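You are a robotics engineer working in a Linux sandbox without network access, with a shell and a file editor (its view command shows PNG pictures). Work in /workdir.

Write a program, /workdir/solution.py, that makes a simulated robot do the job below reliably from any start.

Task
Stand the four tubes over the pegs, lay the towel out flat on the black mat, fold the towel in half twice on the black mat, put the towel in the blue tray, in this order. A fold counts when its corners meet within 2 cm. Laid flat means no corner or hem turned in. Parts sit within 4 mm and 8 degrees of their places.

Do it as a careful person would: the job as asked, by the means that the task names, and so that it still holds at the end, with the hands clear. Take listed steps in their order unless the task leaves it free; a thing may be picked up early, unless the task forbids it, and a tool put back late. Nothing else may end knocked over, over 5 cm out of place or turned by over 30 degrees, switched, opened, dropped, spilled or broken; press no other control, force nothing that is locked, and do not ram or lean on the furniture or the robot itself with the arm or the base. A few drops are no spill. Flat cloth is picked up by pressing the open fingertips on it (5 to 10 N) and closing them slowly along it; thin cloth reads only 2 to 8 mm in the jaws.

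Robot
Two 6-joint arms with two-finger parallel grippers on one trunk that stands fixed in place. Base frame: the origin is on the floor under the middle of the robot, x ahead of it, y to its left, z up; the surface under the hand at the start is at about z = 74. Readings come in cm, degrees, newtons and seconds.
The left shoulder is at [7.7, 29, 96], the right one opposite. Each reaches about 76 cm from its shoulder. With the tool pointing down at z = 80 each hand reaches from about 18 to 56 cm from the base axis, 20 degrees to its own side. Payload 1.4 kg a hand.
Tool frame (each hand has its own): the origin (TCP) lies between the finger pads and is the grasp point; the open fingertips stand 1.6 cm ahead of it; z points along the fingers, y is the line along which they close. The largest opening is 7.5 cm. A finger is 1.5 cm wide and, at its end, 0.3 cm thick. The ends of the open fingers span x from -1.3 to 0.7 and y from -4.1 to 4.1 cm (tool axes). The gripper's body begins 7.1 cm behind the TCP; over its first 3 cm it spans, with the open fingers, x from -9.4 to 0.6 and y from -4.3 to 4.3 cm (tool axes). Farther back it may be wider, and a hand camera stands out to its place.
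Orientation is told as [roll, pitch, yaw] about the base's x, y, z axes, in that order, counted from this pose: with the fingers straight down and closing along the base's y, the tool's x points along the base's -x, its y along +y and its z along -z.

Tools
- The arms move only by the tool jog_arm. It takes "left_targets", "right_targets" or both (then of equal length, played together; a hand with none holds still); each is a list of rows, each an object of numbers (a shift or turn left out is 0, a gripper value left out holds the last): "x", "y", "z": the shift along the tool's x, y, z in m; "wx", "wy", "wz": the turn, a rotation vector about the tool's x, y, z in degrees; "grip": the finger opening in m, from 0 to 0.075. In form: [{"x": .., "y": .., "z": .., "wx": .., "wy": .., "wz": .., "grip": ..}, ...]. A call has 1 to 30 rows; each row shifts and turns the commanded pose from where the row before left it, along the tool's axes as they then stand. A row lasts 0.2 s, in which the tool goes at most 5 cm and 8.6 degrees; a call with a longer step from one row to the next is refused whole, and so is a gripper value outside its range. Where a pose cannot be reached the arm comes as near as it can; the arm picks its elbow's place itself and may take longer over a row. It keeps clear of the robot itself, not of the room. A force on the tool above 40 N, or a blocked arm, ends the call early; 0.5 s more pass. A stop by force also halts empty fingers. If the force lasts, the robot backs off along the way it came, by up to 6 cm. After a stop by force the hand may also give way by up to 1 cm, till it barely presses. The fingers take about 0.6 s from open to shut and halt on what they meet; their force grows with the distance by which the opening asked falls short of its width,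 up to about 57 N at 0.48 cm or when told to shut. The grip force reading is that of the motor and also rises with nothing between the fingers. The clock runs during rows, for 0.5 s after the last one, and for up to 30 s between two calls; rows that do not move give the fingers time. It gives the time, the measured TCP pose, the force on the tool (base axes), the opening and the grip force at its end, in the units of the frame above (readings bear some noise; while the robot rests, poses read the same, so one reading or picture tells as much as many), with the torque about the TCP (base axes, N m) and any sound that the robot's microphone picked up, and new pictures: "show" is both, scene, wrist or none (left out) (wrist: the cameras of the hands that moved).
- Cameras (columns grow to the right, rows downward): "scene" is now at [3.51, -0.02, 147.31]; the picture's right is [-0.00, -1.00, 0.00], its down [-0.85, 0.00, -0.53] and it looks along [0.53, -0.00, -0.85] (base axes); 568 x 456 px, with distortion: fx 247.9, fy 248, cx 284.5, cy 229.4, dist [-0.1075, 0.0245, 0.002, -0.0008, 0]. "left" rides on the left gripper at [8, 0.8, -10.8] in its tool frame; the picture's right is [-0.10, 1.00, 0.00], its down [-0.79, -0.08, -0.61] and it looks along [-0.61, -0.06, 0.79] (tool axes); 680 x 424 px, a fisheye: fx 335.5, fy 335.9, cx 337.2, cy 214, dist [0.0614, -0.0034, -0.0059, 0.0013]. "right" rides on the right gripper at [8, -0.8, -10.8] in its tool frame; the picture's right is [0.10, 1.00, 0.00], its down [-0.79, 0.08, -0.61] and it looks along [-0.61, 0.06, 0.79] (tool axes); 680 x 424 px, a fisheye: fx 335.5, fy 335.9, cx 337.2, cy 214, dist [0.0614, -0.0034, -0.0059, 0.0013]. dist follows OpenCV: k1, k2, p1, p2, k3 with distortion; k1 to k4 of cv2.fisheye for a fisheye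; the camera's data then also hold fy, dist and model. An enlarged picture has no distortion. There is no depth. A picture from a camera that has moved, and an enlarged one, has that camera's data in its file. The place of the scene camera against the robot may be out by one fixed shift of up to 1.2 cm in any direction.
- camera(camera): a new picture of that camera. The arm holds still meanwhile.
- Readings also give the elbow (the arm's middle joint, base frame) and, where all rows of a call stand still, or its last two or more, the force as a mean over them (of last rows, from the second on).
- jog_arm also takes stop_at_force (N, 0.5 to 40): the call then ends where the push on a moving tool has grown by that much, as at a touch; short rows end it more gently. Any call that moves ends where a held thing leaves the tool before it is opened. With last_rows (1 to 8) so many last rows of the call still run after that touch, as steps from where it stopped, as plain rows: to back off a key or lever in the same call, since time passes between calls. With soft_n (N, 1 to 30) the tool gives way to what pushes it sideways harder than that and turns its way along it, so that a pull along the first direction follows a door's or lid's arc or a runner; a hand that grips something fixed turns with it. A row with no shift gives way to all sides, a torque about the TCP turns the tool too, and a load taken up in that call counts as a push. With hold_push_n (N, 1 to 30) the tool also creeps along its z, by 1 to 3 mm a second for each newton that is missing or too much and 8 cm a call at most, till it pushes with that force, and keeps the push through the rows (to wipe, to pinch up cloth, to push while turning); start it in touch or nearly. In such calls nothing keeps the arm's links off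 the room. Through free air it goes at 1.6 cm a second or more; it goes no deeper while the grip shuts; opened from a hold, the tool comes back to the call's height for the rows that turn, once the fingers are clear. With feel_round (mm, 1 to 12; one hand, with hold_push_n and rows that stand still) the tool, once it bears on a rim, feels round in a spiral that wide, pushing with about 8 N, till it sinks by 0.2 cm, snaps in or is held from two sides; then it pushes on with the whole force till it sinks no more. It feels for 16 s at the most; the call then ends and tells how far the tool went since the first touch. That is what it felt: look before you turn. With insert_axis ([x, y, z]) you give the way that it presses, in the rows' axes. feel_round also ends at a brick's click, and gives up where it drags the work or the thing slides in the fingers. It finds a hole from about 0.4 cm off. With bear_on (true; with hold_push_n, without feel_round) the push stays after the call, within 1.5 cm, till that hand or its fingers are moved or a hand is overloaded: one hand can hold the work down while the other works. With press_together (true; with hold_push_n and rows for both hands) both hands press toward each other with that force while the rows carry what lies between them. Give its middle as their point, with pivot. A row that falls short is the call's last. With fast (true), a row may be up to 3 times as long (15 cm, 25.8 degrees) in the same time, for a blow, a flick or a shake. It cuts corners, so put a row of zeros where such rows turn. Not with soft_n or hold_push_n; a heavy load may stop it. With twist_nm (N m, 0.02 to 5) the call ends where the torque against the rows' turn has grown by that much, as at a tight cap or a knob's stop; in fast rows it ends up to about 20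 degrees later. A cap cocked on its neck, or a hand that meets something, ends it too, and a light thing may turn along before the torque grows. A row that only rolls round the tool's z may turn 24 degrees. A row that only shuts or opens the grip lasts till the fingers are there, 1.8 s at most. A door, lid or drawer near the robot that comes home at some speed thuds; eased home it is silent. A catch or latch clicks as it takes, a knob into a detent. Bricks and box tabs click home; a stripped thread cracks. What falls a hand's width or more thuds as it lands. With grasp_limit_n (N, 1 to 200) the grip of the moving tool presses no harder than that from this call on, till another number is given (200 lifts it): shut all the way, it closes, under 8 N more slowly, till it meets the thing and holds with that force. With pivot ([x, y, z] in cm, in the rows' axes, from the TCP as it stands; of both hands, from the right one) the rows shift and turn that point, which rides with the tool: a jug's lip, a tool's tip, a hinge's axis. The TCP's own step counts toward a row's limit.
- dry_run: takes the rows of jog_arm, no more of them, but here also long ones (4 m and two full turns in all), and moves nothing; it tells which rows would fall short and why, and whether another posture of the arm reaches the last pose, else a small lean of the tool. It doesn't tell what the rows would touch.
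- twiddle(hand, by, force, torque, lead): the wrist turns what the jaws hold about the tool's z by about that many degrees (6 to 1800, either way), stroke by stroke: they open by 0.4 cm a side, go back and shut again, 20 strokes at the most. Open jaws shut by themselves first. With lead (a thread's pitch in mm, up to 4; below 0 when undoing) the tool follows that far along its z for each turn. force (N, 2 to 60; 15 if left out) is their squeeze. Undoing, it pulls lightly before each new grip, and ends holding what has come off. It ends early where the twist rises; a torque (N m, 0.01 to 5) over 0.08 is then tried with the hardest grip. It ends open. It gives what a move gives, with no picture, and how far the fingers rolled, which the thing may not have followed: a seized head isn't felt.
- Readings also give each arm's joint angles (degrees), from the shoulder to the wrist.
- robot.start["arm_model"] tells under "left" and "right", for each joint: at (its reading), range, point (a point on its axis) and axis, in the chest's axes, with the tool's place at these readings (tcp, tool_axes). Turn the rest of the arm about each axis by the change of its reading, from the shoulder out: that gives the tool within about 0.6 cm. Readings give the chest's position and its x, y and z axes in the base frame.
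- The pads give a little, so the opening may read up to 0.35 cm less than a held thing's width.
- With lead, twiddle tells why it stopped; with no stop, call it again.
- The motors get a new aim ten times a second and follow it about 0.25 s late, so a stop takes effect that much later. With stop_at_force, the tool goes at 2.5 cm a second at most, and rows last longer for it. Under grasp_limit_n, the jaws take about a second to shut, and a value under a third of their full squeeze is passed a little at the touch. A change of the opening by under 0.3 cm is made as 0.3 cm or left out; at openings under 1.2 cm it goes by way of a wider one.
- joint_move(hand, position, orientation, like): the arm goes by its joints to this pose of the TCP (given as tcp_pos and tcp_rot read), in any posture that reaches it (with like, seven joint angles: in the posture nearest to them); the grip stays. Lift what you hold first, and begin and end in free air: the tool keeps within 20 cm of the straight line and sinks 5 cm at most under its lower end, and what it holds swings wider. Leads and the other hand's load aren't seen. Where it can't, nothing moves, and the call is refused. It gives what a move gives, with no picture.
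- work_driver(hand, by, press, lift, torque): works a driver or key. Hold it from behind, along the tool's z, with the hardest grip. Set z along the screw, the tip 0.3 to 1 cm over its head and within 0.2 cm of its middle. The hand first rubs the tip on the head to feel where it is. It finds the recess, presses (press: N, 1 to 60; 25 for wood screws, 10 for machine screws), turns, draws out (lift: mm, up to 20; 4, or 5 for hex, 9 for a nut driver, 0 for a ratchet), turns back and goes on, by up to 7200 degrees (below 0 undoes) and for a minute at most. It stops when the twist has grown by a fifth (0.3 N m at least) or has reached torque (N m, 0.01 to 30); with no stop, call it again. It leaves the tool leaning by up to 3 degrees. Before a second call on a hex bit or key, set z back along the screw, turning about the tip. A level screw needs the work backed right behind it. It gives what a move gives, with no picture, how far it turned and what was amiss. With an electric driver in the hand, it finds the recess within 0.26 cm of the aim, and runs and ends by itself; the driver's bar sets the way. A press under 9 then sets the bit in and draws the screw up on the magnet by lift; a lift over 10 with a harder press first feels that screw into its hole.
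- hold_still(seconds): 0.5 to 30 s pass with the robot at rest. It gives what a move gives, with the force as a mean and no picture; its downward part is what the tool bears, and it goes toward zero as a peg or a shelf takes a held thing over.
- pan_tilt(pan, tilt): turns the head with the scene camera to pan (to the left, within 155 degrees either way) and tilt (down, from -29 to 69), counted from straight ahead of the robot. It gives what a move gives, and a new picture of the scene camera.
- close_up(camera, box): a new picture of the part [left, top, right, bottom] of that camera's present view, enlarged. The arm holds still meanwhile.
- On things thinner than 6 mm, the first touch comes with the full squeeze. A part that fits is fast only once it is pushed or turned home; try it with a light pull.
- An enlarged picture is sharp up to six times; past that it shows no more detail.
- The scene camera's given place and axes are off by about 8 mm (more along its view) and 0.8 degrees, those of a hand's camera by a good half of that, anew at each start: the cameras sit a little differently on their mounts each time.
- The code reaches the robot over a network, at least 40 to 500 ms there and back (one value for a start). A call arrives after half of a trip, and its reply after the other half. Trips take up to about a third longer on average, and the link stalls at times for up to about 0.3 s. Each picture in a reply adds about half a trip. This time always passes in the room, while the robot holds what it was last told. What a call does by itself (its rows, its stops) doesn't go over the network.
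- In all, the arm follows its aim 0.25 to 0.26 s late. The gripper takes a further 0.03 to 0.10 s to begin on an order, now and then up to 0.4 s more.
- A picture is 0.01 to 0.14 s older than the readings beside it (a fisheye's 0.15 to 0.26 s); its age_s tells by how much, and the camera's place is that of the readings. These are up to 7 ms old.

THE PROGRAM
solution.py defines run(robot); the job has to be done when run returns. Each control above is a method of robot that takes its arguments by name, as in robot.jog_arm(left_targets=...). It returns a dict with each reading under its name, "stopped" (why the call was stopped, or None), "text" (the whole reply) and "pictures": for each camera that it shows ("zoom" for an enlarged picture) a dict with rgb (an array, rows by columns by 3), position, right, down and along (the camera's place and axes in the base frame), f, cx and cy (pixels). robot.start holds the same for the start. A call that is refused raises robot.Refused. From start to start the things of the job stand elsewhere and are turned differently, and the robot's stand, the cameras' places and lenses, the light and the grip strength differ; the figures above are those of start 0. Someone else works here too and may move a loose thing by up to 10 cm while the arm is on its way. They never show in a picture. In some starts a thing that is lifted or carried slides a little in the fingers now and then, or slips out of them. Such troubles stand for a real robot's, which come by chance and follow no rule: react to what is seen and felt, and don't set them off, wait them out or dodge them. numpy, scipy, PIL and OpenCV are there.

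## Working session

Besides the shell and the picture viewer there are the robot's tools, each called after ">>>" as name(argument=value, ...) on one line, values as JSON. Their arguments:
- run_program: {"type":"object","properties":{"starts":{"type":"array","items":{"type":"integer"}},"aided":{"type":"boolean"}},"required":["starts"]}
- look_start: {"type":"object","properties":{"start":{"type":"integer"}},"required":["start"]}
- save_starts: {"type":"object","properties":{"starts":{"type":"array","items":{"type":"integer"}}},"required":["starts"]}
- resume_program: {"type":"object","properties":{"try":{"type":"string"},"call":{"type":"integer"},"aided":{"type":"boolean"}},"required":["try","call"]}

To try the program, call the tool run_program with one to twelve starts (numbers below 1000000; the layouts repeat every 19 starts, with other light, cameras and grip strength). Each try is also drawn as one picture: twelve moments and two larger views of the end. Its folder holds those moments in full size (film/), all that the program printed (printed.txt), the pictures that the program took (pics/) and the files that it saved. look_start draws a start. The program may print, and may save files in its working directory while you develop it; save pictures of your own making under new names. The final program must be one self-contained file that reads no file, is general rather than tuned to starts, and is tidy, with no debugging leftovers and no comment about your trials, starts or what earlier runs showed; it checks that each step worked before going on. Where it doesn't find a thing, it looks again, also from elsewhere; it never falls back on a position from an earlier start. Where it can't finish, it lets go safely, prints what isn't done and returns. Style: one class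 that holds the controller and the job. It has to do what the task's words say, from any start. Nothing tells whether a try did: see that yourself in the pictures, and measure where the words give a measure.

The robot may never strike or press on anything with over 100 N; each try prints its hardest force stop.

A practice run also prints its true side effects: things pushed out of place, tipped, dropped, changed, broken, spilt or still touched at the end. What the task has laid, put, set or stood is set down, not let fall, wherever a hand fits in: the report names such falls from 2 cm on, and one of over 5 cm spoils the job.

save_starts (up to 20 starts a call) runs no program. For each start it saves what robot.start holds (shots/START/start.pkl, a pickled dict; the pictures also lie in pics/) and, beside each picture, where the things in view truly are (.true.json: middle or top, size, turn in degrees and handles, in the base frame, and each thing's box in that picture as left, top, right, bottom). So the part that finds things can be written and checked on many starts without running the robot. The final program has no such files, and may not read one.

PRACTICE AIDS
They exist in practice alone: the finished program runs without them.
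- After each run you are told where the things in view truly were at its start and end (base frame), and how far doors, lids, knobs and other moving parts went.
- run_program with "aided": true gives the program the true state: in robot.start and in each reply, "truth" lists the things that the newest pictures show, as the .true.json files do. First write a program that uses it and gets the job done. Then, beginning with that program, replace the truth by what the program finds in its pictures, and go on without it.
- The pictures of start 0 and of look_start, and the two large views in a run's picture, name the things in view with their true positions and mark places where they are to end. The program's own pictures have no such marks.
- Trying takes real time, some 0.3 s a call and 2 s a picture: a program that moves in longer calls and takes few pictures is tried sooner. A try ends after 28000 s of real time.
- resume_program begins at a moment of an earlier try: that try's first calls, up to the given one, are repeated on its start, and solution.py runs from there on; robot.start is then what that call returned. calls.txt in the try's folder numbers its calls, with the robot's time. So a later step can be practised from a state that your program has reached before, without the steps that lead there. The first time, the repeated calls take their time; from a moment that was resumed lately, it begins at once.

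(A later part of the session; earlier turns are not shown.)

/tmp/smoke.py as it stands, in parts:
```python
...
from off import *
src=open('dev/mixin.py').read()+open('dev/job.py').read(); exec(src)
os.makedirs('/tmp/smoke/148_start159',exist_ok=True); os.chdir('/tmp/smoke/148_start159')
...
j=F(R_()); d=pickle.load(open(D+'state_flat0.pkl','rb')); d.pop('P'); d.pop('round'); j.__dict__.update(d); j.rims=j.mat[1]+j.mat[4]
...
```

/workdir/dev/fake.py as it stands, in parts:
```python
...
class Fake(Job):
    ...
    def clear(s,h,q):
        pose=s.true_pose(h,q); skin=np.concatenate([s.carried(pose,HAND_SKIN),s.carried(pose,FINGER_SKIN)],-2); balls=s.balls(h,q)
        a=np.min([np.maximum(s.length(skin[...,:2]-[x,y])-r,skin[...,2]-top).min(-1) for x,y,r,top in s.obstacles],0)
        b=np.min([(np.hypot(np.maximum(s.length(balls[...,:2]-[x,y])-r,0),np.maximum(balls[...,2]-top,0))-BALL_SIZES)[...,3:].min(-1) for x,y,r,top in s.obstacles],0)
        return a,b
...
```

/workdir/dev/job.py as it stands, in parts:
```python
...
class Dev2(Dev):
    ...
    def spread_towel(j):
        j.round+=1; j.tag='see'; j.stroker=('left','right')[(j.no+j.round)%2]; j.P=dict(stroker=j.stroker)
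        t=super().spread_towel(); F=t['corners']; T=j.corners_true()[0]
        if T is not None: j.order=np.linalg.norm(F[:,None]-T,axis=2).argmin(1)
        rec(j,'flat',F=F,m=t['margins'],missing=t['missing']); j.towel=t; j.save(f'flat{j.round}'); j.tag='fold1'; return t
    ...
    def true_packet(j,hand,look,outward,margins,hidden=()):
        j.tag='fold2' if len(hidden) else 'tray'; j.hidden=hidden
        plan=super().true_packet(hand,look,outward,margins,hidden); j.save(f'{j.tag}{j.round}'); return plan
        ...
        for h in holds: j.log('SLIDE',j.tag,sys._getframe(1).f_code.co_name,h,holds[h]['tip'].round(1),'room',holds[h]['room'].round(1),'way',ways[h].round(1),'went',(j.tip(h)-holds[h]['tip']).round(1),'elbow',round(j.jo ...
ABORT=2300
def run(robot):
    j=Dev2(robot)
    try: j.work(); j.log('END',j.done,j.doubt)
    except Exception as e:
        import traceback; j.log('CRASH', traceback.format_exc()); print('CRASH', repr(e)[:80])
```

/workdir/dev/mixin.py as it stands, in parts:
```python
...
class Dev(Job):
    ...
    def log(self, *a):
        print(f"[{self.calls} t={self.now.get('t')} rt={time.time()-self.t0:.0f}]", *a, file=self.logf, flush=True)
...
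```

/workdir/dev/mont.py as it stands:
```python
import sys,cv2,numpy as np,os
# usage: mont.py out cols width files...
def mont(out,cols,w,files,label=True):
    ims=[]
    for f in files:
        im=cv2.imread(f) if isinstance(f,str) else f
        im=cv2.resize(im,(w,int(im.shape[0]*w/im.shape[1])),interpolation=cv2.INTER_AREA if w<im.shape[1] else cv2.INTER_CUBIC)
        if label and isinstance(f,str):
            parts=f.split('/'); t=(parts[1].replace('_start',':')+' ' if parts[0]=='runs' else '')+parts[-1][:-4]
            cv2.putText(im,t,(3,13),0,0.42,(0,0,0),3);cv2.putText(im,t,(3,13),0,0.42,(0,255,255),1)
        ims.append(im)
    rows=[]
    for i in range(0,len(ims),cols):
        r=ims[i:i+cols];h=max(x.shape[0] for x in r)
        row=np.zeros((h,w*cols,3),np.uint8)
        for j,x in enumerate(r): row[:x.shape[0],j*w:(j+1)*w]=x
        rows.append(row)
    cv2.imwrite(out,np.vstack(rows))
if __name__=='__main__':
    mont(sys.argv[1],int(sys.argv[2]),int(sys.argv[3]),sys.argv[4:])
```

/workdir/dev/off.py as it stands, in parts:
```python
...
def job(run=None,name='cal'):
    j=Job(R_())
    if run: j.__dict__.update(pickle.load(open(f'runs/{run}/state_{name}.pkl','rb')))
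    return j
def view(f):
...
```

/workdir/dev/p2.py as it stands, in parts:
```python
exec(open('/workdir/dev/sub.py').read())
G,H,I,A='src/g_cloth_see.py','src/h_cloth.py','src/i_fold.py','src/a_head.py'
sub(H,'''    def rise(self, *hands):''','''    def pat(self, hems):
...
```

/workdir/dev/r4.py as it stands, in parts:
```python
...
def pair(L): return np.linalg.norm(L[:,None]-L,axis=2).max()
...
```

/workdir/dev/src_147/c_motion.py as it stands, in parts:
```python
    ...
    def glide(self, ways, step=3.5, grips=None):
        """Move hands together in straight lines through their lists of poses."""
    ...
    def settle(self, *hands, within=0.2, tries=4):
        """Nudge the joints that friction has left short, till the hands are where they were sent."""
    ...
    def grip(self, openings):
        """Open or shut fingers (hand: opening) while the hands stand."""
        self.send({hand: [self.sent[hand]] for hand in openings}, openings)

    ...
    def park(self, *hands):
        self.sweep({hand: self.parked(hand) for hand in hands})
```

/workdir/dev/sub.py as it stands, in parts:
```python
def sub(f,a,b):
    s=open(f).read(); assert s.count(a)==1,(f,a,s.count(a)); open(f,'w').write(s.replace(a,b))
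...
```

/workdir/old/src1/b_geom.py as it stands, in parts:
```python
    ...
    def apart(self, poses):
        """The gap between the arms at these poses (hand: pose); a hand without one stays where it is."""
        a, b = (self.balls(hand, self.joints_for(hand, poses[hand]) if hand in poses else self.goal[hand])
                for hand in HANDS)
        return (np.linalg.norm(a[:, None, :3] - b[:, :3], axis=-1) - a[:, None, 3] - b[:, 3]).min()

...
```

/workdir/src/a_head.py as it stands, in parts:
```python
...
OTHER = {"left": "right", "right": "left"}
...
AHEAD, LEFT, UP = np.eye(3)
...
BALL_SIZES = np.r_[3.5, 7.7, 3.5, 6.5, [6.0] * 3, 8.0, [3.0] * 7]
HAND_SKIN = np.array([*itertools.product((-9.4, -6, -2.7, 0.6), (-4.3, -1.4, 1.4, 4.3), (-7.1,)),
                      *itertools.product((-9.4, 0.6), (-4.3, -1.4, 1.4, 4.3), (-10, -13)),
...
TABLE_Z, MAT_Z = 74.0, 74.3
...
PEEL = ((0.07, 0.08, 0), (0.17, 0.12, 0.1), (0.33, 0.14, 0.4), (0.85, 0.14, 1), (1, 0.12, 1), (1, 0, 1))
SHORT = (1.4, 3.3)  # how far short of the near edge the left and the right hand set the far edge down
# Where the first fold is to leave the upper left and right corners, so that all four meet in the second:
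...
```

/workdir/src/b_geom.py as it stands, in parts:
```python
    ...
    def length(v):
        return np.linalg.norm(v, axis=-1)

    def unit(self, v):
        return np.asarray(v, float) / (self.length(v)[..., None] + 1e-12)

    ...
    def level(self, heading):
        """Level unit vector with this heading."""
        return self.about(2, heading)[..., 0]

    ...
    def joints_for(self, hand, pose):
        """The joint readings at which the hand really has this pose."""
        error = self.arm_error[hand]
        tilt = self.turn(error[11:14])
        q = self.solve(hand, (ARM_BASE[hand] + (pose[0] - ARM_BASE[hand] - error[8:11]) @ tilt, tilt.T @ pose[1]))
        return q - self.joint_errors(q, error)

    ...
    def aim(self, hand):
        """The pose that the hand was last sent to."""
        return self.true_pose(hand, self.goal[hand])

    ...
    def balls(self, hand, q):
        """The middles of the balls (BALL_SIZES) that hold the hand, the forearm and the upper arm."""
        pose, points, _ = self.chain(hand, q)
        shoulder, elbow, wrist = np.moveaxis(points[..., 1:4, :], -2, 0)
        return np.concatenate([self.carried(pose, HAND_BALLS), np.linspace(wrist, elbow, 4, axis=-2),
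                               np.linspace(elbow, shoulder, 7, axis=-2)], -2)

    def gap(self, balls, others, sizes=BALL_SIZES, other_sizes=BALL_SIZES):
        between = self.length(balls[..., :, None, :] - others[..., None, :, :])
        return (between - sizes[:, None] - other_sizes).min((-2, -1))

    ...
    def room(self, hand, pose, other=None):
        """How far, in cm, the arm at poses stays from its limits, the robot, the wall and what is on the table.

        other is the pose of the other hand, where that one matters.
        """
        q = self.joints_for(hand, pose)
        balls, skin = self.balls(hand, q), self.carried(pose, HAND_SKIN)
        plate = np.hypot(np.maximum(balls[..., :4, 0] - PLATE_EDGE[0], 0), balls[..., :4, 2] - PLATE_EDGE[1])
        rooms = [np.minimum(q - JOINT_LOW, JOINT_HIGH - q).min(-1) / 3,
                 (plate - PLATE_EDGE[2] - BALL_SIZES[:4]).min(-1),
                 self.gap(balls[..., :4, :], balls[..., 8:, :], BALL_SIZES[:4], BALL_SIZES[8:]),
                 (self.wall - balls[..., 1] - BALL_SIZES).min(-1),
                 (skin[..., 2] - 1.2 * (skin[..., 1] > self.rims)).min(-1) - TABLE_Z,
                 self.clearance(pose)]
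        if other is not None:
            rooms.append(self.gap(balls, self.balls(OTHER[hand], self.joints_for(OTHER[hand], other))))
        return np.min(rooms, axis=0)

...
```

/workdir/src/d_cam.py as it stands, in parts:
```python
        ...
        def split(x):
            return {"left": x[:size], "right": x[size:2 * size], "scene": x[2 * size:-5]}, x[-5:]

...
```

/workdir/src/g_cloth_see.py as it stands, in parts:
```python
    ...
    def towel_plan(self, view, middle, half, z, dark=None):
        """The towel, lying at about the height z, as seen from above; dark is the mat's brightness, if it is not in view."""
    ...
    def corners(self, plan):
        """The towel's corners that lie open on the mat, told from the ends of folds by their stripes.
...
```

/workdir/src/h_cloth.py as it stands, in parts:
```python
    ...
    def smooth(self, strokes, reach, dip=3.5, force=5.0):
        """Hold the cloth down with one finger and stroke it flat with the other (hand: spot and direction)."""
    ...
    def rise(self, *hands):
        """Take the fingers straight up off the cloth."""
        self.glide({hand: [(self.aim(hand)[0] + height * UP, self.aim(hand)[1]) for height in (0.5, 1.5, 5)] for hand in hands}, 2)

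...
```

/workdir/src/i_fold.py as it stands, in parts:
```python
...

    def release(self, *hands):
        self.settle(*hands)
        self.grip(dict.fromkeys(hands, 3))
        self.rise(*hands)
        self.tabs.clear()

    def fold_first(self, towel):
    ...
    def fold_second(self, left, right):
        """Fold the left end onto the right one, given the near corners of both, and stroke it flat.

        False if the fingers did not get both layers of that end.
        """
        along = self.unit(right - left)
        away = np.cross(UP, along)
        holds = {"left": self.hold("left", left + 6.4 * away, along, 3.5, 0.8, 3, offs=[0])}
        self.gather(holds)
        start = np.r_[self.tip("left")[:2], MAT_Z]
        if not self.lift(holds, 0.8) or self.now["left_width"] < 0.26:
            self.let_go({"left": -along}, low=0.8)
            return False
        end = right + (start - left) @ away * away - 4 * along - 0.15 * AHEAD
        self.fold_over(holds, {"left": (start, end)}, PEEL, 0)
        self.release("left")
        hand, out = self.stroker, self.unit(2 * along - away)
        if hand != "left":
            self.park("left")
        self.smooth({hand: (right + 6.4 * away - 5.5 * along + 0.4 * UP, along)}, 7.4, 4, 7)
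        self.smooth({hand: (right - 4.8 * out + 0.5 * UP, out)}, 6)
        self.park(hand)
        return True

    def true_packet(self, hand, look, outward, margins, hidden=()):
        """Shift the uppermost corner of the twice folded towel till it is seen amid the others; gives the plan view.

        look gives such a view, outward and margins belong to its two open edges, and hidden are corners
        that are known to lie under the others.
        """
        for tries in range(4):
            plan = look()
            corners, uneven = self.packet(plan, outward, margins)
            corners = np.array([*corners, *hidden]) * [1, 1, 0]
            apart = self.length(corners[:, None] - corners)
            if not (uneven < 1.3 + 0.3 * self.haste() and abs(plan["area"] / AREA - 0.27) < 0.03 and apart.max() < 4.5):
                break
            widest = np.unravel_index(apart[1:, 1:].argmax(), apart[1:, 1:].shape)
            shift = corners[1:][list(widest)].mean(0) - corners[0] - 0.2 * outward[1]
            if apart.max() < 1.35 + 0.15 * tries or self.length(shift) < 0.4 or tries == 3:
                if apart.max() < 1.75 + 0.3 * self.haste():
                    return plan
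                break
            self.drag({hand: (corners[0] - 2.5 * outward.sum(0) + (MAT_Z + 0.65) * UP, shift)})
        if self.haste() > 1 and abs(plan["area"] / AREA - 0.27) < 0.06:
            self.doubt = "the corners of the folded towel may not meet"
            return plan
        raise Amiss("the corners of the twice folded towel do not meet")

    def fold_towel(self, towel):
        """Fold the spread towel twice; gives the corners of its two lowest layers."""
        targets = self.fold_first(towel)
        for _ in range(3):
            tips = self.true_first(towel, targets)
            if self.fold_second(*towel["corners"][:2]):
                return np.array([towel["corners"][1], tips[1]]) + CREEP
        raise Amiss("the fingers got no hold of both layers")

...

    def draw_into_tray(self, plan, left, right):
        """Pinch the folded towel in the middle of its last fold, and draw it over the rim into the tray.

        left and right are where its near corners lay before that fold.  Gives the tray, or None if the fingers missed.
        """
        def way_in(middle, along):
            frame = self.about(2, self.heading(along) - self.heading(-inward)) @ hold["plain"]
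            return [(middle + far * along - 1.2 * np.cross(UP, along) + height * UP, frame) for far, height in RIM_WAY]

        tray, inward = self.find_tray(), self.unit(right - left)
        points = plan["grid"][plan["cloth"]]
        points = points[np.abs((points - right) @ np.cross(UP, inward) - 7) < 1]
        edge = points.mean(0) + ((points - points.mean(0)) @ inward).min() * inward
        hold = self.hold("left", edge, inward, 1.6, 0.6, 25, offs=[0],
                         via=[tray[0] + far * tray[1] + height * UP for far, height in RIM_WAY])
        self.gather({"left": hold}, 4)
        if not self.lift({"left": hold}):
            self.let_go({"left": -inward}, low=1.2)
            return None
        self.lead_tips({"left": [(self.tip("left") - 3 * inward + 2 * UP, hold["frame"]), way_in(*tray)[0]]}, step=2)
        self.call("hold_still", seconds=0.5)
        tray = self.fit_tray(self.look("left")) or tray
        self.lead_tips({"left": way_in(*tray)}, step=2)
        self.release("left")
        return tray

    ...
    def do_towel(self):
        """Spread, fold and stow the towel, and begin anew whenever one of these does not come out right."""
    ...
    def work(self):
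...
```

```bash
cd /workdir && cp -r src dev/src_148 && python3 - <<'E'
import sys; sys.path.insert(0,'dev')
from sub import sub
f='src/i_fold.py'
sub(f,'left + 6.4 * away, along, 3.5','left + PEEL_AT * away, along, 3.5')
sub(f,'''        self.release("left")
        hand, out = self.stroker, self.unit(2 * along - away)
        if hand != "left":
            self.park("left")
        self.smooth({hand: (right + 6.4 * away - 5.5 * along + 0.4 * UP, along)}, 7.4, 4, 7)
        self.smooth({hand: (right - 4.8 * out + 0.5 * UP, out)}, 6)
        self.park(hand)
        return True
''','''        self.release("left", brush=along)
        self.park("left")
        out = self.unit(2 * along - away)
        self.smooth({"right": (right + (PEEL_AT + 0.3) * away - 5.5 * along + 0.4 * UP, along)}, 7.4, 4, 7)
        self.smooth({"right": (right - 4.8 * out + 0.5 * UP, out)}, 6)
        self.park("right")
        return True
''')
sub(f,'''    def release(self, *hands):
        self.settle(*hands)
        self.grip(dict.fromkeys(hands, 3))
        self.rise(*hands)
        self.tabs.clear()
''','''    def release(self, *hands, brush=None):
        """Open the fingers and raise them; on their way up they may brush the pinched edge over in a direction."""
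        self.settle(*hands)
        self.grip(dict.fromkeys(hands, 3))
        if brush is not None:
            self.glide({hand: [(self.aim(hand)[0] + far * brush + height * UP, self.aim(hand)[1])
                               for far, height in ((0, 0.6), (2.5, 0.9), (4.5, 1.6))] for hand in hands}, 1.5)
        self.rise(*hands)
        self.tabs.clear()
''')
sub(f,'''            if apart.max() < 1.35 + 0.15 * tries''','''            shift -= max(shift @ outward[1] - 1.1, 0) * outward[1]  # a longer pull takes the lower layers along
            if apart.max() < 1.35 + 0.15 * tries''')
sub(f,'''    def draw_into_tray(self, plan, left, right):''','''    def draw_into_tray(self, plan, left, right, misses):''')
sub(f,'''        left and right are where its near corners lay before that fold.  Gives the tray, or None if the fingers missed.
''','''        left and right are where its near corners lay before that fold.  Gives the tray, or None if the fingers
        missed; the more misses there have been, the deeper they bite.
''')
sub(f,'''inward, 1.6, 0.6, 25, offs=[0],''','''inward, 1.6 + 0.7 * misses, 0.6, 25 - 6 * misses, offs=[0],''')
sub(f,'''        for _ in range(3):
            plan = self.true_packet("right"''','''        for misses in range(3):
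            plan = self.true_packet("right"''')
sub(f,'''*towel["corners"][:2])
            if tray is not None''','''*towel["corners"][:2], misses)
            if tray is not None''')
sub('src/a_head.py','''SHORT = (1.4, 3.3)''','''PEEL_AT = 5.3  # how far from the open side the second fold is held: near enough to turn the corners over too
SHORT = (1.4, 3.3)''')
sub('src/b_geom.py','''            rooms.append(self.gap(balls, self.balls(OTHER[hand], self.joints_for(OTHER[hand], other))))
''','''            other_q = self.joints_for(OTHER[hand], other)
            others = self.balls(OTHER[hand], other_q)
            wrists = balls[..., 4, :] - others[4] + KNUCKLE[0] * (self.level(q[..., 0]) - self.level(other_q[0]))
            rooms += [self.gap(balls, others), self.length(wrists) - 2 * KNUCKLE[1]]
''')
sub('src/a_head.py','''HAND_SKIN = ''','''KNUCKLE = (5.0, 7.0)  # one more ball, for the front of the wrist: how far ahead of its joint, and its size
HAND_SKIN = ''')
f='dev/job.py'
sub(f,"j.stroker=('left','right')[(j.no+j.round)%2]; j.P=dict(stroker=j.stroker)","j.P=dict(a=PEEL_AT)")
sub(f,"ABORT=2300","ABORT=2000")
sub(f,"""    try: j.work(); j.log('END',j.done,j.doubt)
""","""    try:
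        j.work(); j.log('END',j.done,j.doubt)
        try:
            while j.done==4 and j.now['t']<ABORT-350:
                j.began=j.now['t']; j.do_towel(); j.park('left'); j.log('END',j.done,j.doubt)
        except Unfinished as e: j.log('END',e)
""")
E
grep -n 'other)' src/*.py | grep -n 'room\|best' ; grep -n "self.best(\|self.room(" src/*.py | cut -c1-200; dev/build.sh dev/job.py; python3 /tmp/smoke.py 2>&1 | cut -c1-160 | grep -v SLIDE | tail -40
```

```text
2:src/b_geom.py:174:        room = np.min([self.room(hand, self.at_tip(tip, frames), other) for tip in tips], axis=0)
3:src/b_geom.py:190:        return self.at_tip(tip, frames[self.best(hand, [tip], frames, cost, other)[0]])
4:src/h_cloth.py:20:        i, room = self.best(hand, [tips, tips + 6 * UP], frames, cost, other)
src/b_geom.py:174:        room = np.min([self.room(hand, self.at_tip(tip, frames), other) for tip in tips], axis=0)
src/b_geom.py:190:        return self.at_tip(tip, frames[self.best(hand, [tip], frames, cost, other)[0]])
src/c_motion.py:105:            room = np.minimum(self.room(hand, (ways[0], np.broadcast_to(frame, (5, *frame.shape)))), ROOM)
src/d_cam.py:209:                if self.room(hand, pose) > 0.7:
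src/f_tubes.py:13:            room = np.minimum(self.room(hand, (low, frames)), self.room(hand, (low + 6 * UP + 0.5 * self.level(bearing), frames)))
src/h_cloth.py:19:            cost += 3 * np.maximum(ROOM - self.room(hand, self.at_tip(point, plain)), 0)
src/h_cloth.py:20:        i, room = self.best(hand, [tips, tips + 6 * UP], frames, cost, other)
src/h_cloth.py:258:            frame = frames[self.best(hand, [spot, spot + 10 * UP], frames, 0.3 * lean + 0.1 * np.abs(heading - heading[0]))[0]]
look scene 0608_scene_z
look left 0617_scene
look left 0630_left
look scene 0636_scene_z
4
[507 t=970.7 rt=0] shot 0507_scene_z see [[53.1, -18.6, 74.4], [53.7, 14.4, 75.2], [29.5, 16.4, 75.6], [27.6, -16.4, 74.9]] 1.0 [33.02 24.3  32.87 25.52]
[507 t=970.7 rt=0] corners 867 [([27.6, -16.9], np.float64(0.7), np.float64(0.4)), ([54.0, 15.2], np.float64(0.7), np.float64(0.3)), ([53.4, -18.7], np.float64(
[507 t=970.7 rt=0] shot 0507_scene_z see [[53.1, -18.6, 74.4], [53.7, 14.4, 75.2], [29.5, 16.4, 75.6], [27.6, -16.4, 74.9]] 1.0 [33.02 24.3  32.87 25.52]
[507 t=970.7 rt=0] corners 867 [([27.6, -16.9], np.float64(0.7), np.float64(0.4)), ([54.0, 15.2], np.float64(0.7), np.float64(0.3)), ([53.4, -18.7], np.float64(
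[507 t=970.7 rt=0] shot 0507_scene_z see [[53.1, -18.6, 74.4], [53.7, 14.4, 75.2], [29.5, 16.4, 75.6], [27.6, -16.4, 74.9]] 1.0 [33.02 24.3  32.87 25.52]
[507 t=970.7 rt=0] corners 867 [([27.6, -16.9], np.float64(0.7), np.float64(0.4)), ([54.0, 15.2], np.float64(0.7), np.float64(0.3)), ([53.4, -18.7], np.float64(
[507 t=970.7 rt=0] REC {"tag": "flat", "round": 0, "P": {"a": 5.3}, "pic": "0507_scene_z", "L": [[27.64, -16.41, 74.9], [53.06, -18.59, 74.4], [53.68, 14.41, 75
[507 t=970.7 rt=0] SAVED flat0
[507 t=970.7 rt=0] shot 0521_scene_z fold1 [[50.8, -18.0, 75.8], [52.3, 13.8, 77.6], [30.3, 16.8, 75.6], [27.6, -16.2, 74.9]] 0.95 [31.9  22.32 33.13 23.2 ]
[507 t=970.7 rt=0] corners 851 [([27.5, -16.7], np.float64(0.8), np.float64(0.3)), ([29.4, 17.2], np.float64(1.3), np.float64(0.7)), ([54.7, 10.7], np.float64(2
[507 t=970.7 rt=1] shot 0523_scene_z fold1 [[40.6, -17.5, 82.4], [41.4, 14.4, 84.2], [30.3, 16.8, 75.6], [27.6, -16.2, 74.9]] 0.62 [31.97 14.26 33.13 14.99]
[507 t=970.7 rt=1] corners 609 [([27.5, -16.7], np.float64(0.6), np.float64(0.3)), ([29.5, 17.2], np.float64(1.5), np.float64(0.7)), ([45.7, 16.4], np.float64(1
[507 t=970.7 rt=2] shot 0547_scene_z true1 [[27.5, -17.3, 75.3], [28.3, 15.9, 75.0], [29.4, 17.1, 75.0], [27.5, -16.3, 75.0]] 0.51 [33.22  1.63 33.47  1.04]
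[507 t=970.7 rt=2] corners 453 [([27.5, -17.3], np.float64(1.2), np.float64(0.4)), ([28.4, 17.3], np.float64(1.4), np.float64(1.0))]
[507 t=970.7 rt=2] REC {"tag": "fold1", "round": 0, "P": {"a": 5.3}, "pic": "0547_scene_z", "L": [[27.54, -16.31, 75.0], [27.55, -17.31, 75.3], [28.27, 15.9, 75
[507 t=970.7 rt=2] SAVED fold10
[507 t=970.7 rt=3] FOLD2 True
[507 t=970.7 rt=3] shot 0594_scene_z fold2 [[27.3, -17.3, 75.1], [26.9, -16.1, 75.0], [27.3, -16.1, 75.2], [27.4, -16.4, 74.8]] 0.27 [1.27 0.45 0.51 0.95]
[507 t=970.7 rt=3] corners 219 [([26.9, -17.3], np.float64(1.0), np.float64(0.5))]
[507 t=970.7 rt=3] REC {"tag": "fold2", "round": 0, "P": {"a": 5.3}, "pic": "0594_scene_z", "L": [[27.44, -16.41, 74.8], [27.35, -17.31, 75.1], [26.94, -16.12, 
[507 t=970.7 rt=3] SAVED fold20
[507 t=972.7 rt=5] shot 0636_scene_z tray [[23.0, 24.7, 75.1], [22.6, 25.6, 75.2], [23.1, 25.4, 75.3], [23.0, 25.9, 74.9]] 0.26 [1.08 0.59 0.65 1.22]
[507 t=972.7 rt=5] TRAYPOS [29.8  32.98 74.4 ] [29.62 32.81 74.4 ] (array([-7.7, -8. ,  0.7]), array([5.8, 9.6, 0.7]))
[507 t=972.7 rt=5] REC {"tag": "tray", "round": 0, "P": {"a": 5.3}, "pic": "0636_scene_z", "L": [[22.98, 25.85, 74.9], [22.99, 24.65, 75.1], [22.58, 25.65, 75.2
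[507 t=972.7 rt=5] SAVED tray0
[507 t=972.7 rt=5] BLOCKED None
[507 t=972.7 rt=5] shot 0507_scene_z see [[53.1, -18.6, 74.4], [53.7, 14.4, 75.2], [29.5, 16.4, 75.6], [27.6, -16.4, 74.9]] 1.0 [33.02 24.3  32.87 25.52]
[507 t=972.7 rt=5] corners 867 [([27.6, -16.9], np.float64(0.7), np.float64(0.4)), ([54.0, 15.2], np.float64(0.7), np.float64(0.3)), ([53.4, -18.7], np.float64(
[507 t=972.7 rt=5] shot 0507_scene_z see [[53.1, -18.6, 74.4], [53.7, 14.4, 75.2], [29.5, 16.4, 75.6], [27.6, -16.4, 74.9]] 1.0 [33.02 24.3  32.87 25.52]
[507 t=972.7 rt=5] corners 867 [([27.6, -16.9], np.float64(0.7), np.float64(0.4)), ([54.0, 15.2], np.float64(0.7), np.float64(0.3)), ([53.4, -18.7], np.float64(
[507 t=972.7 rt=5] shot 0507_scene_z see [[53.1, -18.6, 74.4], [53.7, 14.4, 75.2], [29.5, 16.4, 75.6], [27.6, -16.4, 74.9]] 1.0 [33.02 24.3  32.87 25.52]
[507 t=972.7 rt=5] corners 867 [([27.6, -16.9], np.float64(0.7), np.float64(0.4)), ([54.0, 15.2], np.float64(0.7), np.float64(0.3)), ([53.4, -18.7], np.float64(
[507 t=972.7 rt=5] REC {"tag": "flat", "round": 1, "P": {"a": 5.3}, "pic": "0507_scene_z", "L": [[27.64, -16.41, 74.9], [53.06, -18.59, 74.4], [53.68, 14.41, 75
[507 t=972.7 rt=5] SAVED flat1
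[507 t=972.7 rt=5] SLID
```

```bash
cd /workdir/dev && cat > t100.py <<'E'
from fake import *
import off,re
from multiprocessing import Pool
def one(r):
    out=[]; run=r.split('/')[-1]; j=Fake(run,'tubes')
    for l in [l for l in open(r+'/log.txt') if ' shot ' in l and ' see ' in l]:
        shot=l.split()[4]; v=view(r+'/'+shot+'.png'); plan=j.towel_plan(v,j.mat[:2]+[3,0],j.mat[3:]+[6,2.5],MAT_Z+0.3)
        if not 150<plan['area']<800: continue
        plan['corners']=j.corners(plan); res=[]
        for K in ((5,0),(5,7)):
            off.KNUCKLE=K; j.dice=np.random.default_rng(1); h=j.pair(plan,1.3,0); res.append(np.array([x['tip'] for x in h.values()]))
        out.append('none' if not len(res[0]) else 'lost' if not len(res[1]) else 'same' if np.abs(res[0]-res[1]).max()<1.5 else 'other')
    return out
if __name__=='__main__':
    import collections; print(collections.Counter(sum(Pool(2).map(one,sorted(glob.glob('runs/148*'))),[])))
E
time python3 t100.py; python3 t99.py '148_start17[09]' few | grep -A4 'other arm'
```

```text
Counter({'same': 114, 'none': 1, 'other': 1})
170 0289 W 29 ['other arm'] 
179 0567 W 15 [] 
     lay/carry/lead_tips/glide gap 6.5 balls 1,1 wrists 29.3 q [-43.  34. 113.  20.  -4. -62.] [ 14.  27. 131.   2.  32. -20.]
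     lay/let_go/lead_tips/glide gap 4.7 balls 1,1 wrists 25.1 q [-46.  42. 100.  37.   1. -65.] [ 13.  28. 131.  -0.  32. -21.]
     let_go/shed/lead_tips/glide gap 4.2 balls 1,1 wrists 21.0 q [-47.  31.  81.  71.   0. -64.] [ 18.  10. 110.  51.  13.  -9.]
--
179 0873 W 28 ['other arm'] 
real	0m18.441s
user	0m28.243s
sys	0m1.076s
```

>>> run_program(starts=[180,181,182,183,184,185,186,187,188,189,190,191], aided=true)

```text
start 180: the program ran to its end; ended at 2025 s after 1148 calls; force stops 0; side effects: none; picture: runs/149_start180/film.png
truly, at the start (base frame, cm): peg drainer middle [50.0, -26.0, 76.5], turned -90.0 degrees; rinsed tube middle [41.2, -34.0, 77.3], turned 91.0 degrees; rinsed tube middle [51.0, -35.9, 77.3], turned 35.0 degrees; rinsed tube middle [28.5, -21.5, 77.3], turned -97.0 degrees; rinsed tube middle [35.5, -31.8, 77.3], turned -23.0 degrees; towel middle [60.1, 36.0, 75.9], its own corners [[56.2, 41.8, 77.2], [54.0, 27.8, 74.5], [67.3, 26.5, 74.5], [68.1, 43.6, 74.8]], 30% lying open; black mat top [43.0, 3.5, 74.3], turned -90.0 degrees; tray top [34.5, 38.0, 74.4], turned -90.0 degrees; blue tray middle [34.5, 38.0, 75.1], turned -90.0 degrees; low tub middle [60.4, 35.8, 76.0], turned -94.0 degrees
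truly, at the end (base frame, cm): peg drainer middle [50.0, -26.0, 76.5], turned -90.0 degrees; rinsed tube middle [53.2, -23.1, 78.7], turned 114.0 degrees; rinsed tube middle [53.1, -29.2, 78.7], turned 114.0 degrees; rinsed tube middle [47.1, -29.1, 78.7], turned -167.0 degrees; rinsed tube middle [47.1, -23.1, 78.7], turned -13.0 degrees; towel middle [38.1, 7.2, 75.1], its own corners [[30.2, -11.2, 74.4], [28.3, 18.0, 74.9], [37.9, 21.1, 74.4], [54.1, -5.1, 74.4]], 67% lying open; black mat top [43.0, 3.5, 74.3], turned -90.0 degrees; tray top [34.3, 38.0, 74.4], turned -91.0 degrees; blue tray middle [34.3, 38.0, 75.1], turned -91.0 degrees
done
while spreading the towel: stopped in row 4 (left hand): the held thing left the tool; the commanded pose is now the measured one

start 181: the program ran to its end; ended at 2074 s after 1227 calls; force stops 0; side effects: none; picture: runs/149_start181/film.png
truly, at the start (base frame, cm): peg drainer middle [51.8, -27.0, 76.5], turned 104.0 degrees; rinsed tube middle [29.6, -23.4, 77.3], turned 44.0 degrees; rinsed tube middle [39.1, -29.9, 77.3], turned -2.0 degrees; rinsed tube middle [29.9, -29.2, 77.3], turned 65.0 degrees; rinsed tube middle [34.6, -35.4, 77.3], turned 134.0 degrees; towel middle [57.0, 38.1, 75.9], its own corners [[53.6, 44.2, 77.2], [50.3, 30.3, 74.5], [63.5, 28.1, 74.5], [65.6, 45.0, 74.8]], 30% lying open; black mat top [43.0, 3.5, 74.3], turned -90.0 degrees; tray top [32.0, 38.0, 74.4], turned -90.0 degrees; blue tray middle [32.0, 38.0, 75.1], turned -90.0 degrees; low tub middle [57.4, 37.9, 76.0], turned -98.0 degrees
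truly, at the end (base frame, cm): peg drainer middle [51.8, -27.0, 76.5], turned 104.0 degrees; rinsed tube middle [49.7, -30.6, 78.7], turned -26.0 degrees; rinsed tube middle [53.9, -23.5, 78.7], turned -53.0 degrees; rinsed tube middle [48.2, -24.9, 78.7], turned 125.0 degrees; rinsed tube middle [55.6, -29.3, 78.7], turned 164.0 degrees; towel middle [36.4, 2.3, 74.7], its own corners [[30.7, 20.0, 74.4], [30.2, -13.3, 74.8], [33.0, -13.5, 76.2], [30.5, 16.5, 75.3]], 47% lying open; black mat top [43.0, 3.5, 74.3], turned -90.0 degrees; tray top [31.9, 38.1, 74.4], turned -91.0 degrees; blue tray middle [31.9, 38.1, 75.1], turned -91.0 degrees; low tub middle [57.4, 37.9, 76.0], turned -98.0 degrees
done
beginning anew with the towel: the corners did not meet in the first fold

start 182: the program ran to its end; ended at 2089 s after 1187 calls; force stops 0; side effects: none; picture: runs/149_start182/film.png
truly, at the start (base frame, cm): peg drainer middle [44.4, -34.3, 76.5], turned -172.0 degrees; rinsed tube middle [33.6, -28.2, 77.3], turned -97.0 degrees; rinsed tube middle [27.6, -39.0, 77.3], turned -36.0 degrees; rinsed tube middle [33.7, -36.3, 77.3], turned -105.0 degrees; rinsed tube middle [26.9, -31.0, 77.3], turned -162.0 degrees; towel middle [49.2, 32.5, 75.9], its own corners [[45.1, 38.2, 77.2], [43.3, 24.1, 74.5], [56.6, 23.2, 74.5], [57.0, 40.3, 74.8]], 30% lying open; black mat top [38.0, -1.5, 74.3], turned -90.0 degrees; tray top [28.0, 34.3, 74.4], turned -87.0 degrees; blue tray middle [28.0, 34.3, 75.1], turned -87.0 degrees; low tub middle [49.6, 32.3, 76.0], turned -93.0 degrees
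truly, at the end (base frame, cm): peg drainer middle [44.3, -34.3, 76.5], turned -172.0 degrees; rinsed tube middle [47.8, -36.9, 78.7], turned -116.0 degrees; rinsed tube middle [41.7, -37.9, 78.7], turned 34.0 degrees; rinsed tube middle [46.8, -31.0, 78.7], turned -165.0 degrees; rinsed tube middle [41.0, -31.9, 78.7], turned -92.0 degrees; towel middle [34.6, -7.2, 75.0], its own corners [[29.8, -17.4, 74.5], [29.9, -15.7, 75.2], [27.0, -9.7, 74.4], [28.9, -15.6, 75.2]], 28% lying open; black mat top [38.0, -1.5, 74.3], turned -90.0 degrees; tray top [28.0, 34.3, 74.4], turned -87.0 degrees; blue tray middle [28.0, 34.3, 75.1], turned -87.0 degrees; low tub middle [49.5, 32.5, 76.0], turned -94.0 degrees
done
beginning anew with the towel: the corners of the twice folded towel do not meet

start 183: the program ran to its end; ended at 2154 s after 1290 calls; force stops 0; side effects: none; picture: runs/149_start183/film.png
truly, at the start (base frame, cm): peg drainer middle [65.3, -37.4, 76.5], turned -105.0 degrees; rinsed tube middle [54.5, -36.4, 77.3], turned 60.0 degrees; rinsed tube middle [27.7, -33.0, 77.3], turned -28.0 degrees; rinsed tube middle [30.6, -39.2, 77.3], turned 121.0 degrees; rinsed tube middle [48.9, -31.4, 77.3], turned -161.0 degrees; towel middle [62.8, 27.0, 75.9], its own corners [[58.6, 32.5, 77.2], [57.3, 18.3, 74.5], [70.7, 18.0, 74.5], [70.4, 35.1, 74.8]], 31% lying open; black mat top [43.0, -6.5, 74.3], turned -90.0 degrees; tray top [32.9, 27.4, 74.4], turned -91.0 degrees; blue tray middle [32.9, 27.4, 75.1], turned -91.0 degrees
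truly, at the end (base frame, cm): peg drainer middle [65.2, -37.4, 76.5], turned -105.0 degrees; rinsed tube middle [67.4, -41.2, 78.7], turned 78.0 degrees; rinsed tube middle [61.7, -39.5, 78.7], turned 33.0 degrees; rinsed tube middle [63.3, -33.7, 78.7], turned -179.0 degrees; rinsed tube middle [68.9, -35.4, 78.7], turned 178.0 degrees; towel middle [33.5, 27.3, 74.9], its own corners [[28.2, 18.9, 75.9], [28.4, 19.7, 74.6], [28.3, 18.9, 74.7], [28.2, 18.0, 74.9]], 28% lying open; black mat top [43.0, -6.5, 74.3], turned -90.0 degrees; tray top [32.7, 27.7, 74.4], turned -92.0 degrees; blue tray middle [32.7, 27.7, 75.1], turned -92.0 degrees
beginning anew with the towel: stopped in row 2 (left hand): the held thing left the tool; the commanded pose is now the measured one
while spreading the towel: stopped in row 4 (left hand): the held thing left the tool; the commanded pose is now the measured one
done
beginning anew with the towel: the corners of the twice folded towel do not meet

start 184: the program ran to its end; ended at 1735 s after 915 calls; force stops 0; side effects: none; picture: runs/149_start184/film.png
truly, at the start (base frame, cm): peg drainer middle [50.7, -27.8, 76.5], turned 46.0 degrees; rinsed tube middle [38.9, -27.8, 77.3], turned -121.0 degrees; rinsed tube middle [36.4, -21.7, 77.3], turned -62.0 degrees; rinsed tube middle [32.1, -34.3, 77.3], turned 110.0 degrees; rinsed tube middle [30.0, -24.9, 77.3], turned -169.0 degrees; towel middle [59.6, 40.7, 75.9], its own corners [[56.2, 46.8, 77.2], [52.9, 33.0, 74.5], [66.1, 30.7, 74.5], [68.3, 47.7, 74.8]], 30% lying open; black mat top [43.0, 3.5, 74.3], turned -90.0 degrees; tray top [33.0, 37.4, 74.4], turned -91.0 degrees; blue tray middle [33.0, 37.4, 75.1], turned -91.0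 degrees
truly, at the end (base frame, cm): peg drainer middle [50.7, -27.8, 76.5], turned 46.0 degrees; rinsed tube middle [50.6, -23.7, 78.7], turned -142.0 degrees; rinsed tube middle [55.1, -27.7, 78.7], turned -82.0 degrees; rinsed tube middle [50.8, -32.2, 78.7], turned -179.0 degrees; rinsed tube middle [46.6, -28.0, 78.7], turned 132.0 degrees; towel middle [32.6, 36.4, 74.9], its own corners [[26.8, 27.4, 75.4], [26.1, 28.4, 75.1], [26.4, 28.9, 75.9], [27.1, 28.8, 74.8]], 27% lying open; black mat top [43.0, 3.5, 74.3], turned -90.0 degrees; tray top [33.0, 37.4, 74.4], turned -91.0 degrees; blue tray middle [33.0, 37.4, 75.1], turned -91.0 degrees
done

start 185: the program ran to its end; ended at 1994 s after 1258 calls; force stops 0; side effects: none; picture: runs/149_start185/film.png
truly, at the start (base frame, cm): peg drainer middle [57.1, -28.5, 76.5], turned 89.0 degrees; rinsed tube middle [28.0, -25.4, 77.3], turned 93.0 degrees; rinsed tube middle [39.2, -25.8, 77.3], turned 179.0 degrees; rinsed tube middle [38.0, -20.1, 77.3], turned -1.0 degrees; rinsed tube middle [33.7, -26.2, 77.3], turned 157.0 degrees; towel middle [58.9, 40.1, 75.9], its own corners [[53.7, 44.8, 77.2], [54.9, 30.6, 74.5], [68.2, 32.6, 74.5], [64.9, 49.4, 74.8]], 31% lying open; black mat top [43.0, 3.5, 74.3], turned -90.0 degrees; tray top [33.8, 39.3, 74.4], turned -96.0 degrees; blue tray middle [33.8, 39.3, 75.1], turned -96.0 degrees
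truly, at the end (base frame, cm): peg drainer middle [57.1, -28.5, 76.5], turned 89.0 degrees; rinsed tube middle [54.2, -31.4, 78.7], turned 19.0 degrees; rinsed tube middle [54.3, -25.5, 78.7], turned 179.0 degrees; rinsed tube middle [60.0, -31.7, 78.7], turned -81.0 degrees; rinsed tube middle [60.3, -25.6, 78.7], turned 148.0 degrees; towel middle [34.6, 40.3, 74.9], its own corners [[28.1, 32.3, 75.1], [28.0, 32.9, 75.0], [28.0, 32.6, 75.6], [28.0, 32.8, 74.8]], 27% lying open; black mat top [43.0, 3.5, 74.3], turned -90.0 degrees; tray top [33.8, 39.3, 74.4], turned -96.0 degrees; blue tray middle [33.8, 39.3, 75.1], turned -96.0 degrees
while spreading the towel: stopped in row 14 (right hand): the arm was blocked (hand on the other arm); the commanded pose is now the measured one
while spreading the towel: stopped in row 4 (left hand): the held thing left the tool; the commanded pose is now the measured one
beginning anew with the towel: the corners of the twice folded towel do not meet
while spreading the towel: stopped in row 5 (right hand): the held thing left the tool; the commanded pose is now the measured one
done

start 186: the program ran to its end; ended at 2048 s after 1082 calls; force stops 0; side effects: none; picture: runs/149_start186/film.png
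truly, at the start (base frame, cm): peg drainer middle [69.0, -32.3, 76.5], turned -27.0 degrees; rinsed tube middle [40.6, -32.8, 77.3], turned 28.0 degrees; rinsed tube middle [29.9, -23.9, 77.3], turned 165.0 degrees; rinsed tube middle [50.2, -39.1, 77.3], turned -73.0 degrees; rinsed tube middle [53.4, -32.7, 77.3], turned 84.0 degrees; towel middle [56.0, 36.4, 75.9], its own corners [[51.8, 42.0, 77.2], [50.5, 27.8, 74.5], [63.9, 27.4, 74.5], [63.6, 44.5, 74.8]], 30% lying open; black mat top [48.0, -1.5, 74.3], turned -90.0 degrees; tray top [36.6, 32.6, 74.4], turned -90.0 degrees; blue tray middle [36.6, 32.6, 75.1], turned -90.0 degrees; low tub middle [56.4, 36.3, 76.0], turned -90.0 degrees
truly, at the end (base frame, cm): peg drainer middle [69.0, -32.3, 76.5], turned -27.0 degrees; rinsed tube middle [72.9, -31.0, 78.7], turned 28.0 degrees; rinsed tube middle [65.1, -33.6, 78.7], turned 75.0 degrees; rinsed tube middle [70.3, -36.4, 78.7], turned -54.0 degrees; rinsed tube middle [67.8, -28.2, 78.7], turned 53.0 degrees; towel middle [44.6, -0.5, 74.5], its own corners [[57.3, -18.6, 74.4], [58.1, 15.3, 74.4], [33.0, 17.0, 74.4], [31.6, -15.9, 75.1]], 99% lying open; black mat top [48.0, -1.5, 74.3], turned -90.0 degrees; tray top [36.5, 32.9, 74.4], turned -91.0 degrees; blue tray middle [36.5, 32.9, 75.1], turned -91.0 degrees; low tub middle [56.4, 36.3, 76.0], turned -90.0 degrees
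done
while spreading the towel: stopped in row 4 (left hand): the held thing left the tool; the commanded pose is now the measured one

start 187: the program ran to its end; ended at 2010 s after 1201 calls; force stops 2, the hardest at 40 N; side effects: none; picture: runs/149_start187/film.png
truly, at the start (base frame, cm): peg drainer middle [50.9, -25.7, 76.5], turned 89.0 degrees; rinsed tube middle [31.3, -28.6, 77.3], turned -176.0 degrees; rinsed tube middle [24.1, -24.3, 77.3], turned -8.0 degrees; rinsed tube middle [31.9, -22.6, 77.3], turned 89.0 degrees; rinsed tube middle [40.3, -33.5, 77.3], turned -150.0 degrees; towel middle [51.8, 36.5, 75.9], its own corners [[47.5, 42.1, 77.2], [46.2, 27.9, 74.5], [59.6, 27.6, 74.5], [59.3, 44.6, 74.8]], 30% lying open; black mat top [38.0, 3.5, 74.3], turned -90.0 degrees; tray top [28.0, 38.1, 74.4], turned -83.0 degrees; blue tray middle [28.0, 38.1, 75.1], turned -83.0 degrees; low tub middle [52.2, 36.4, 76.0], turned -90.0 degrees
truly, at the end (base frame, cm): peg drainer middle [50.9, -25.7, 76.5], turned 89.0 degrees; rinsed tube middle [47.9, -22.7, 78.7], turned 144.0 degrees; rinsed tube middle [47.9, -28.6, 78.7], turned -49.0 degrees; rinsed tube middle [54.0, -28.8, 78.7], turned 99.0 degrees; rinsed tube middle [54.0, -22.9, 78.7], turned -140.0 degrees; towel middle [35.1, -0.6, 75.5], its own corners [[43.5, -7.3, 74.4], [31.0, 3.3, 74.4], [32.8, 14.1, 74.6], [43.8, -10.0, 75.3]], 39% lying open; black mat top [38.0, 3.5, 74.3], turned -90.0 degrees; tray top [27.6, 38.9, 74.4], turned -85.0 degrees; blue tray middle [27.6, 38.9, 75.1], turned -85.0 degrees; low tub middle [52.2, 36.4, 76.0], turned -90.0 degrees
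done
while spreading the towel: stopped in row 5 (right hand): the force on the tool passed its limit at 40 N (the readings are from after the stop); the commanded pose is now the measured one
beginning anew with the towel: the corners of the twice folded towel do not meet
while spreading the towel: a pose was out of reach
while spreading the towel: stopped in row 1 (right hand): the force on the tool passed its limit at 40 N (the readings are from after the stop) (hand on the other arm); the commanded pose is now the measured one

start 188: the program ran to its end; ended at 2035 s after 1302 calls; force stops 2, the hardest at 43 N; side effects: none; picture: runs/149_start188/film.png
truly, at the start (base frame, cm): peg drainer middle [56.6, -33.3, 76.5], turned -2.0 degrees; rinsed tube middle [31.7, -38.7, 77.3], turned 162.0 degrees; rinsed tube middle [37.4, -39.0, 77.3], turned -5.0 degrees; rinsed tube middle [36.3, -32.9, 77.3], turned -143.0 degrees; rinsed tube middle [33.6, -27.7, 77.3], turned -156.0 degrees; towel middle [67.8, 32.2, 75.9], its own corners [[65.3, 38.7, 77.2], [60.1, 25.4, 74.5], [72.9, 21.4, 74.5], [77.3, 37.9, 74.8]], 31% lying open; black mat top [48.0, -1.5, 74.3], turned -90.0 degrees; tray top [40.6, 34.6, 74.4], turned -92.0 degrees; blue tray middle [40.6, 34.6, 75.1], turned -92.0 degrees
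truly, at the end (base frame, cm): peg drainer middle [56.6, -33.3, 76.5], turned -2.0 degrees; rinsed tube middle [53.7, -30.2, 78.7], turned 173.0 degrees; rinsed tube middle [53.6, -36.2, 78.7], turned 5.0 degrees; rinsed tube middle [59.7, -30.4, 78.7], turned -164.0 degrees; rinsed tube middle [59.6, -36.5, 78.7], turned -116.0 degrees; towel middle [44.0, -0.2, 75.4], its own corners [[51.0, 15.1, 75.4], [46.1, -16.7, 75.4], [45.7, -8.2, 74.8], [50.2, 6.6, 76.7]], 33% lying open; black mat top [48.0, -1.5, 74.3], turned -90.0 degrees; tray top [40.6, 34.5, 74.4], turned -92.0 degrees; blue tray middle [40.6, 34.5, 75.1], turned -92.0 degrees
while spreading the towel: stopped in row 5 (right hand): the force on the tool passed its limit at 40 N (the readings are from after the stop); the commanded pose is now the measured one
beginning anew with the towel: the corners of the twice folded towel do not meet
done
beginning anew with the towel: the corners of the twice folded towel do not meet
while spreading the towel: stopped in row 7 (right hand): the held thing left the tool; the commanded pose is now the measured one
while spreading the towel: stopped in row 11 (right hand): the force on the tool passed its limit at 43 N (the readings are from after the stop); the commanded pose is now the measured one
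while spreading the towel: stopped in row 11 (right hand): the arm was blocked; the commanded pose is now the measured one
while spreading the towel: stopped in row 10 (right hand): the held thing left the tool; the commanded pose is now the measured one

start 189: the program ran to its end; ended at 2022 s after 1116 calls; force stops 2, the hardest at 40 N; side effects: none; picture: runs/149_start189/film.png
truly, at the start (base frame, cm): peg drainer middle [53.9, -27.7, 76.5], turned 34.0 degrees; rinsed tube middle [31.3, -23.7, 77.3], turned -152.0 degrees; rinsed tube middle [32.9, -32.2, 77.3], turned 153.0 degrees; rinsed tube middle [26.1, -24.4, 77.3], turned -16.0 degrees; rinsed tube middle [38.4, -25.4, 77.3], turned -179.0 degrees; towel middle [51.0, 38.1, 75.9], its own corners [[45.5, 42.5, 77.2], [47.6, 28.4, 74.5], [60.7, 31.1, 74.5], [56.4, 47.7, 74.8]], 31% lying open; black mat top [38.0, 3.5, 74.3], turned -90.0 degrees; tray top [29.7, 39.5, 74.4], turned -89.0 degrees; blue tray middle [29.7, 39.5, 75.1], turned -89.0 degrees
truly, at the end (base frame, cm): peg drainer middle [53.9, -27.7, 76.5], turned 34.0 degrees; rinsed tube middle [53.0, -32.0, 78.7], turned -153.0 degrees; rinsed tube middle [54.8, -23.6, 78.7], turned 124.0 degrees; rinsed tube middle [49.8, -26.8, 78.7], turned -112.0 degrees; rinsed tube middle [58.1, -28.5, 78.7], turned 171.0 degrees; towel middle [40.0, 3.5, 74.5], its own corners [[52.8, 21.1, 74.5], [52.8, -12.4, 74.9], [27.3, -12.9, 74.4], [29.1, 17.1, 74.6]], 97% lying open; black mat top [38.0, 3.5, 74.3], turned -90.0 degrees; tray top [29.7, 39.5, 74.4], turned -89.0 degrees; blue tray middle [29.7, 39.5, 75.1], turned -89.0 degrees; low tub middle [51.4, 38.0, 76.0], turned -77.0 degrees
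done
while spreading the towel: stopped in row 4 (left hand): the force on the tool passed its limit at 40 N (the readings are from after the stop); the commanded pose is now the measured one
beginning anew with the towel: the corners of the twice folded towel do not meet
while spreading the towel: stopped in row 9 (left hand): the force on the tool passed its limit at 40 N (the readings are from after the stop); the commanded pose is now the measured one

start 190: the program ran to its end; ended at 2151 s after 1051 calls; force stops 1, the hardest at 40 N; side effects: none; picture: runs/149_start190/film.png
truly, at the start (base frame, cm): peg drainer middle [66.3, -32.8, 76.5], turned 90.0 degrees; rinsed tube middle [45.4, -31.3, 77.3], turned -108.0 degrees; rinsed tube middle [31.6, -30.6, 77.3], turned 51.0 degrees; rinsed tube middle [37.0, -29.9, 77.3], turned -127.0 degrees; rinsed tube middle [47.9, -38.4, 77.3], turned 74.0 degrees; towel middle [62.6, 33.7, 75.9], its own corners [[57.6, 38.6, 77.2], [58.4, 24.4, 74.5], [71.7, 26.0, 74.5], [68.9, 42.9, 74.8]], 31% lying open; black mat top [48.0, -1.5, 74.3], turned -90.0 degrees; tray top [38.8, 33.5, 74.4], turned -94.0 degrees; blue tray middle [38.8, 33.5, 75.1], turned -94.0 degrees
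truly, at the end (base frame, cm): peg drainer middle [66.3, -32.8, 76.5], turned 90.0 degrees; rinsed tube middle [63.4, -35.7, 78.7], turned -77.0 degrees; rinsed tube middle [63.4, -29.7, 78.7], turned 103.0 degrees; rinsed tube middle [69.2, -29.8, 78.7], turned -131.0 degrees; rinsed tube middle [69.2, -35.8, 78.7], turned 65.0 degrees; towel middle [39.6, 34.6, 74.9], its own corners [[33.4, 26.9, 76.8], [33.3, 27.9, 74.9], [33.4, 27.0, 75.1], [32.4, 26.7, 74.9]], 28% lying open; black mat top [48.0, -1.5, 74.3], turned -90.0 degrees; tray top [38.7, 33.9, 74.4], turned -95.0 degrees; blue tray middle [38.7, 33.9, 75.1], turned -95.0 degrees
while spreading the towel: stopped in row 4 (right hand): the force on the tool passed its limit at 40 N (the readings are from after the stop); the commanded pose is now the measured one
beginning anew with the towel: the corners of the twice folded towel do not meet
done

start 191: the program ran to its end; ended at 2079 s after 1126 calls; force stops 1, the hardest at 40 N; side effects: none; picture: runs/149_start191/film.png
truly, at the start (base frame, cm): peg drainer middle [68.2, -32.3, 76.5], turned -11.0 degrees; rinsed tube middle [46.2, -39.5, 77.3], turned 118.0 degrees; rinsed tube middle [52.4, -36.0, 77.3], turned 145.0 degrees; rinsed tube middle [30.0, -38.7, 77.3], turned -11.0 degrees; rinsed tube middle [38.3, -31.7, 77.3], turned 26.0 degrees; towel middle [61.9, 27.5, 75.9], its own corners [[57.2, 32.6, 77.2], [57.3, 18.4, 74.5], [70.6, 19.3, 74.5], [68.7, 36.3, 74.8]], 31% lying open; black mat top [43.0, -6.5, 74.3], turned -90.0 degrees; tray top [34.4, 28.4, 74.4], turned -92.0 degrees; blue tray middle [34.4, 28.4, 75.1], turned -92.0 degrees
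truly, at the end (base frame, cm): peg drainer middle [68.2, -32.3, 76.5], turned -11.0 degrees; rinsed tube middle [70.5, -36.0, 78.7], turned 168.0 degrees; rinsed tube middle [65.9, -28.9, 78.7], turned 155.0 degrees; rinsed tube middle [64.7, -34.6, 78.7], turned 38.0 degrees; rinsed tube middle [71.5, -30.0, 78.7], turned 16.0 degrees; towel middle [43.7, -5.0, 74.5], its own corners [[29.8, -21.4, 75.4], [32.1, 11.1, 74.5], [57.0, 11.1, 75.4], [54.3, -21.1, 74.5]], 100% lying open; black mat top [43.0, -6.5, 74.3], turned -90.0 degrees; tray top [34.4, 28.4, 74.4], turned -92.0 degrees; blue tray middle [34.4, 28.4, 75.1], turned -92.0 degrees
while spreading the towel: stopped in row 3 (right hand): the held thing left the tool; the commanded pose is now the measured one
beginning anew with the towel: the corners of the twice folded towel do not meet
while spreading the towel: stopped in row 3 (left hand): the force on the tool passed its limit at 40 N (the readings are from after the stop); the commanded pose is now the measured one
while spreading the towel: stopped in row 4 (left hand): the held thing left the tool; the commanded pose is now the measured one
gave up: dev abort; not done: lay the towel out flat, fold it twice, put it in the tray
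```

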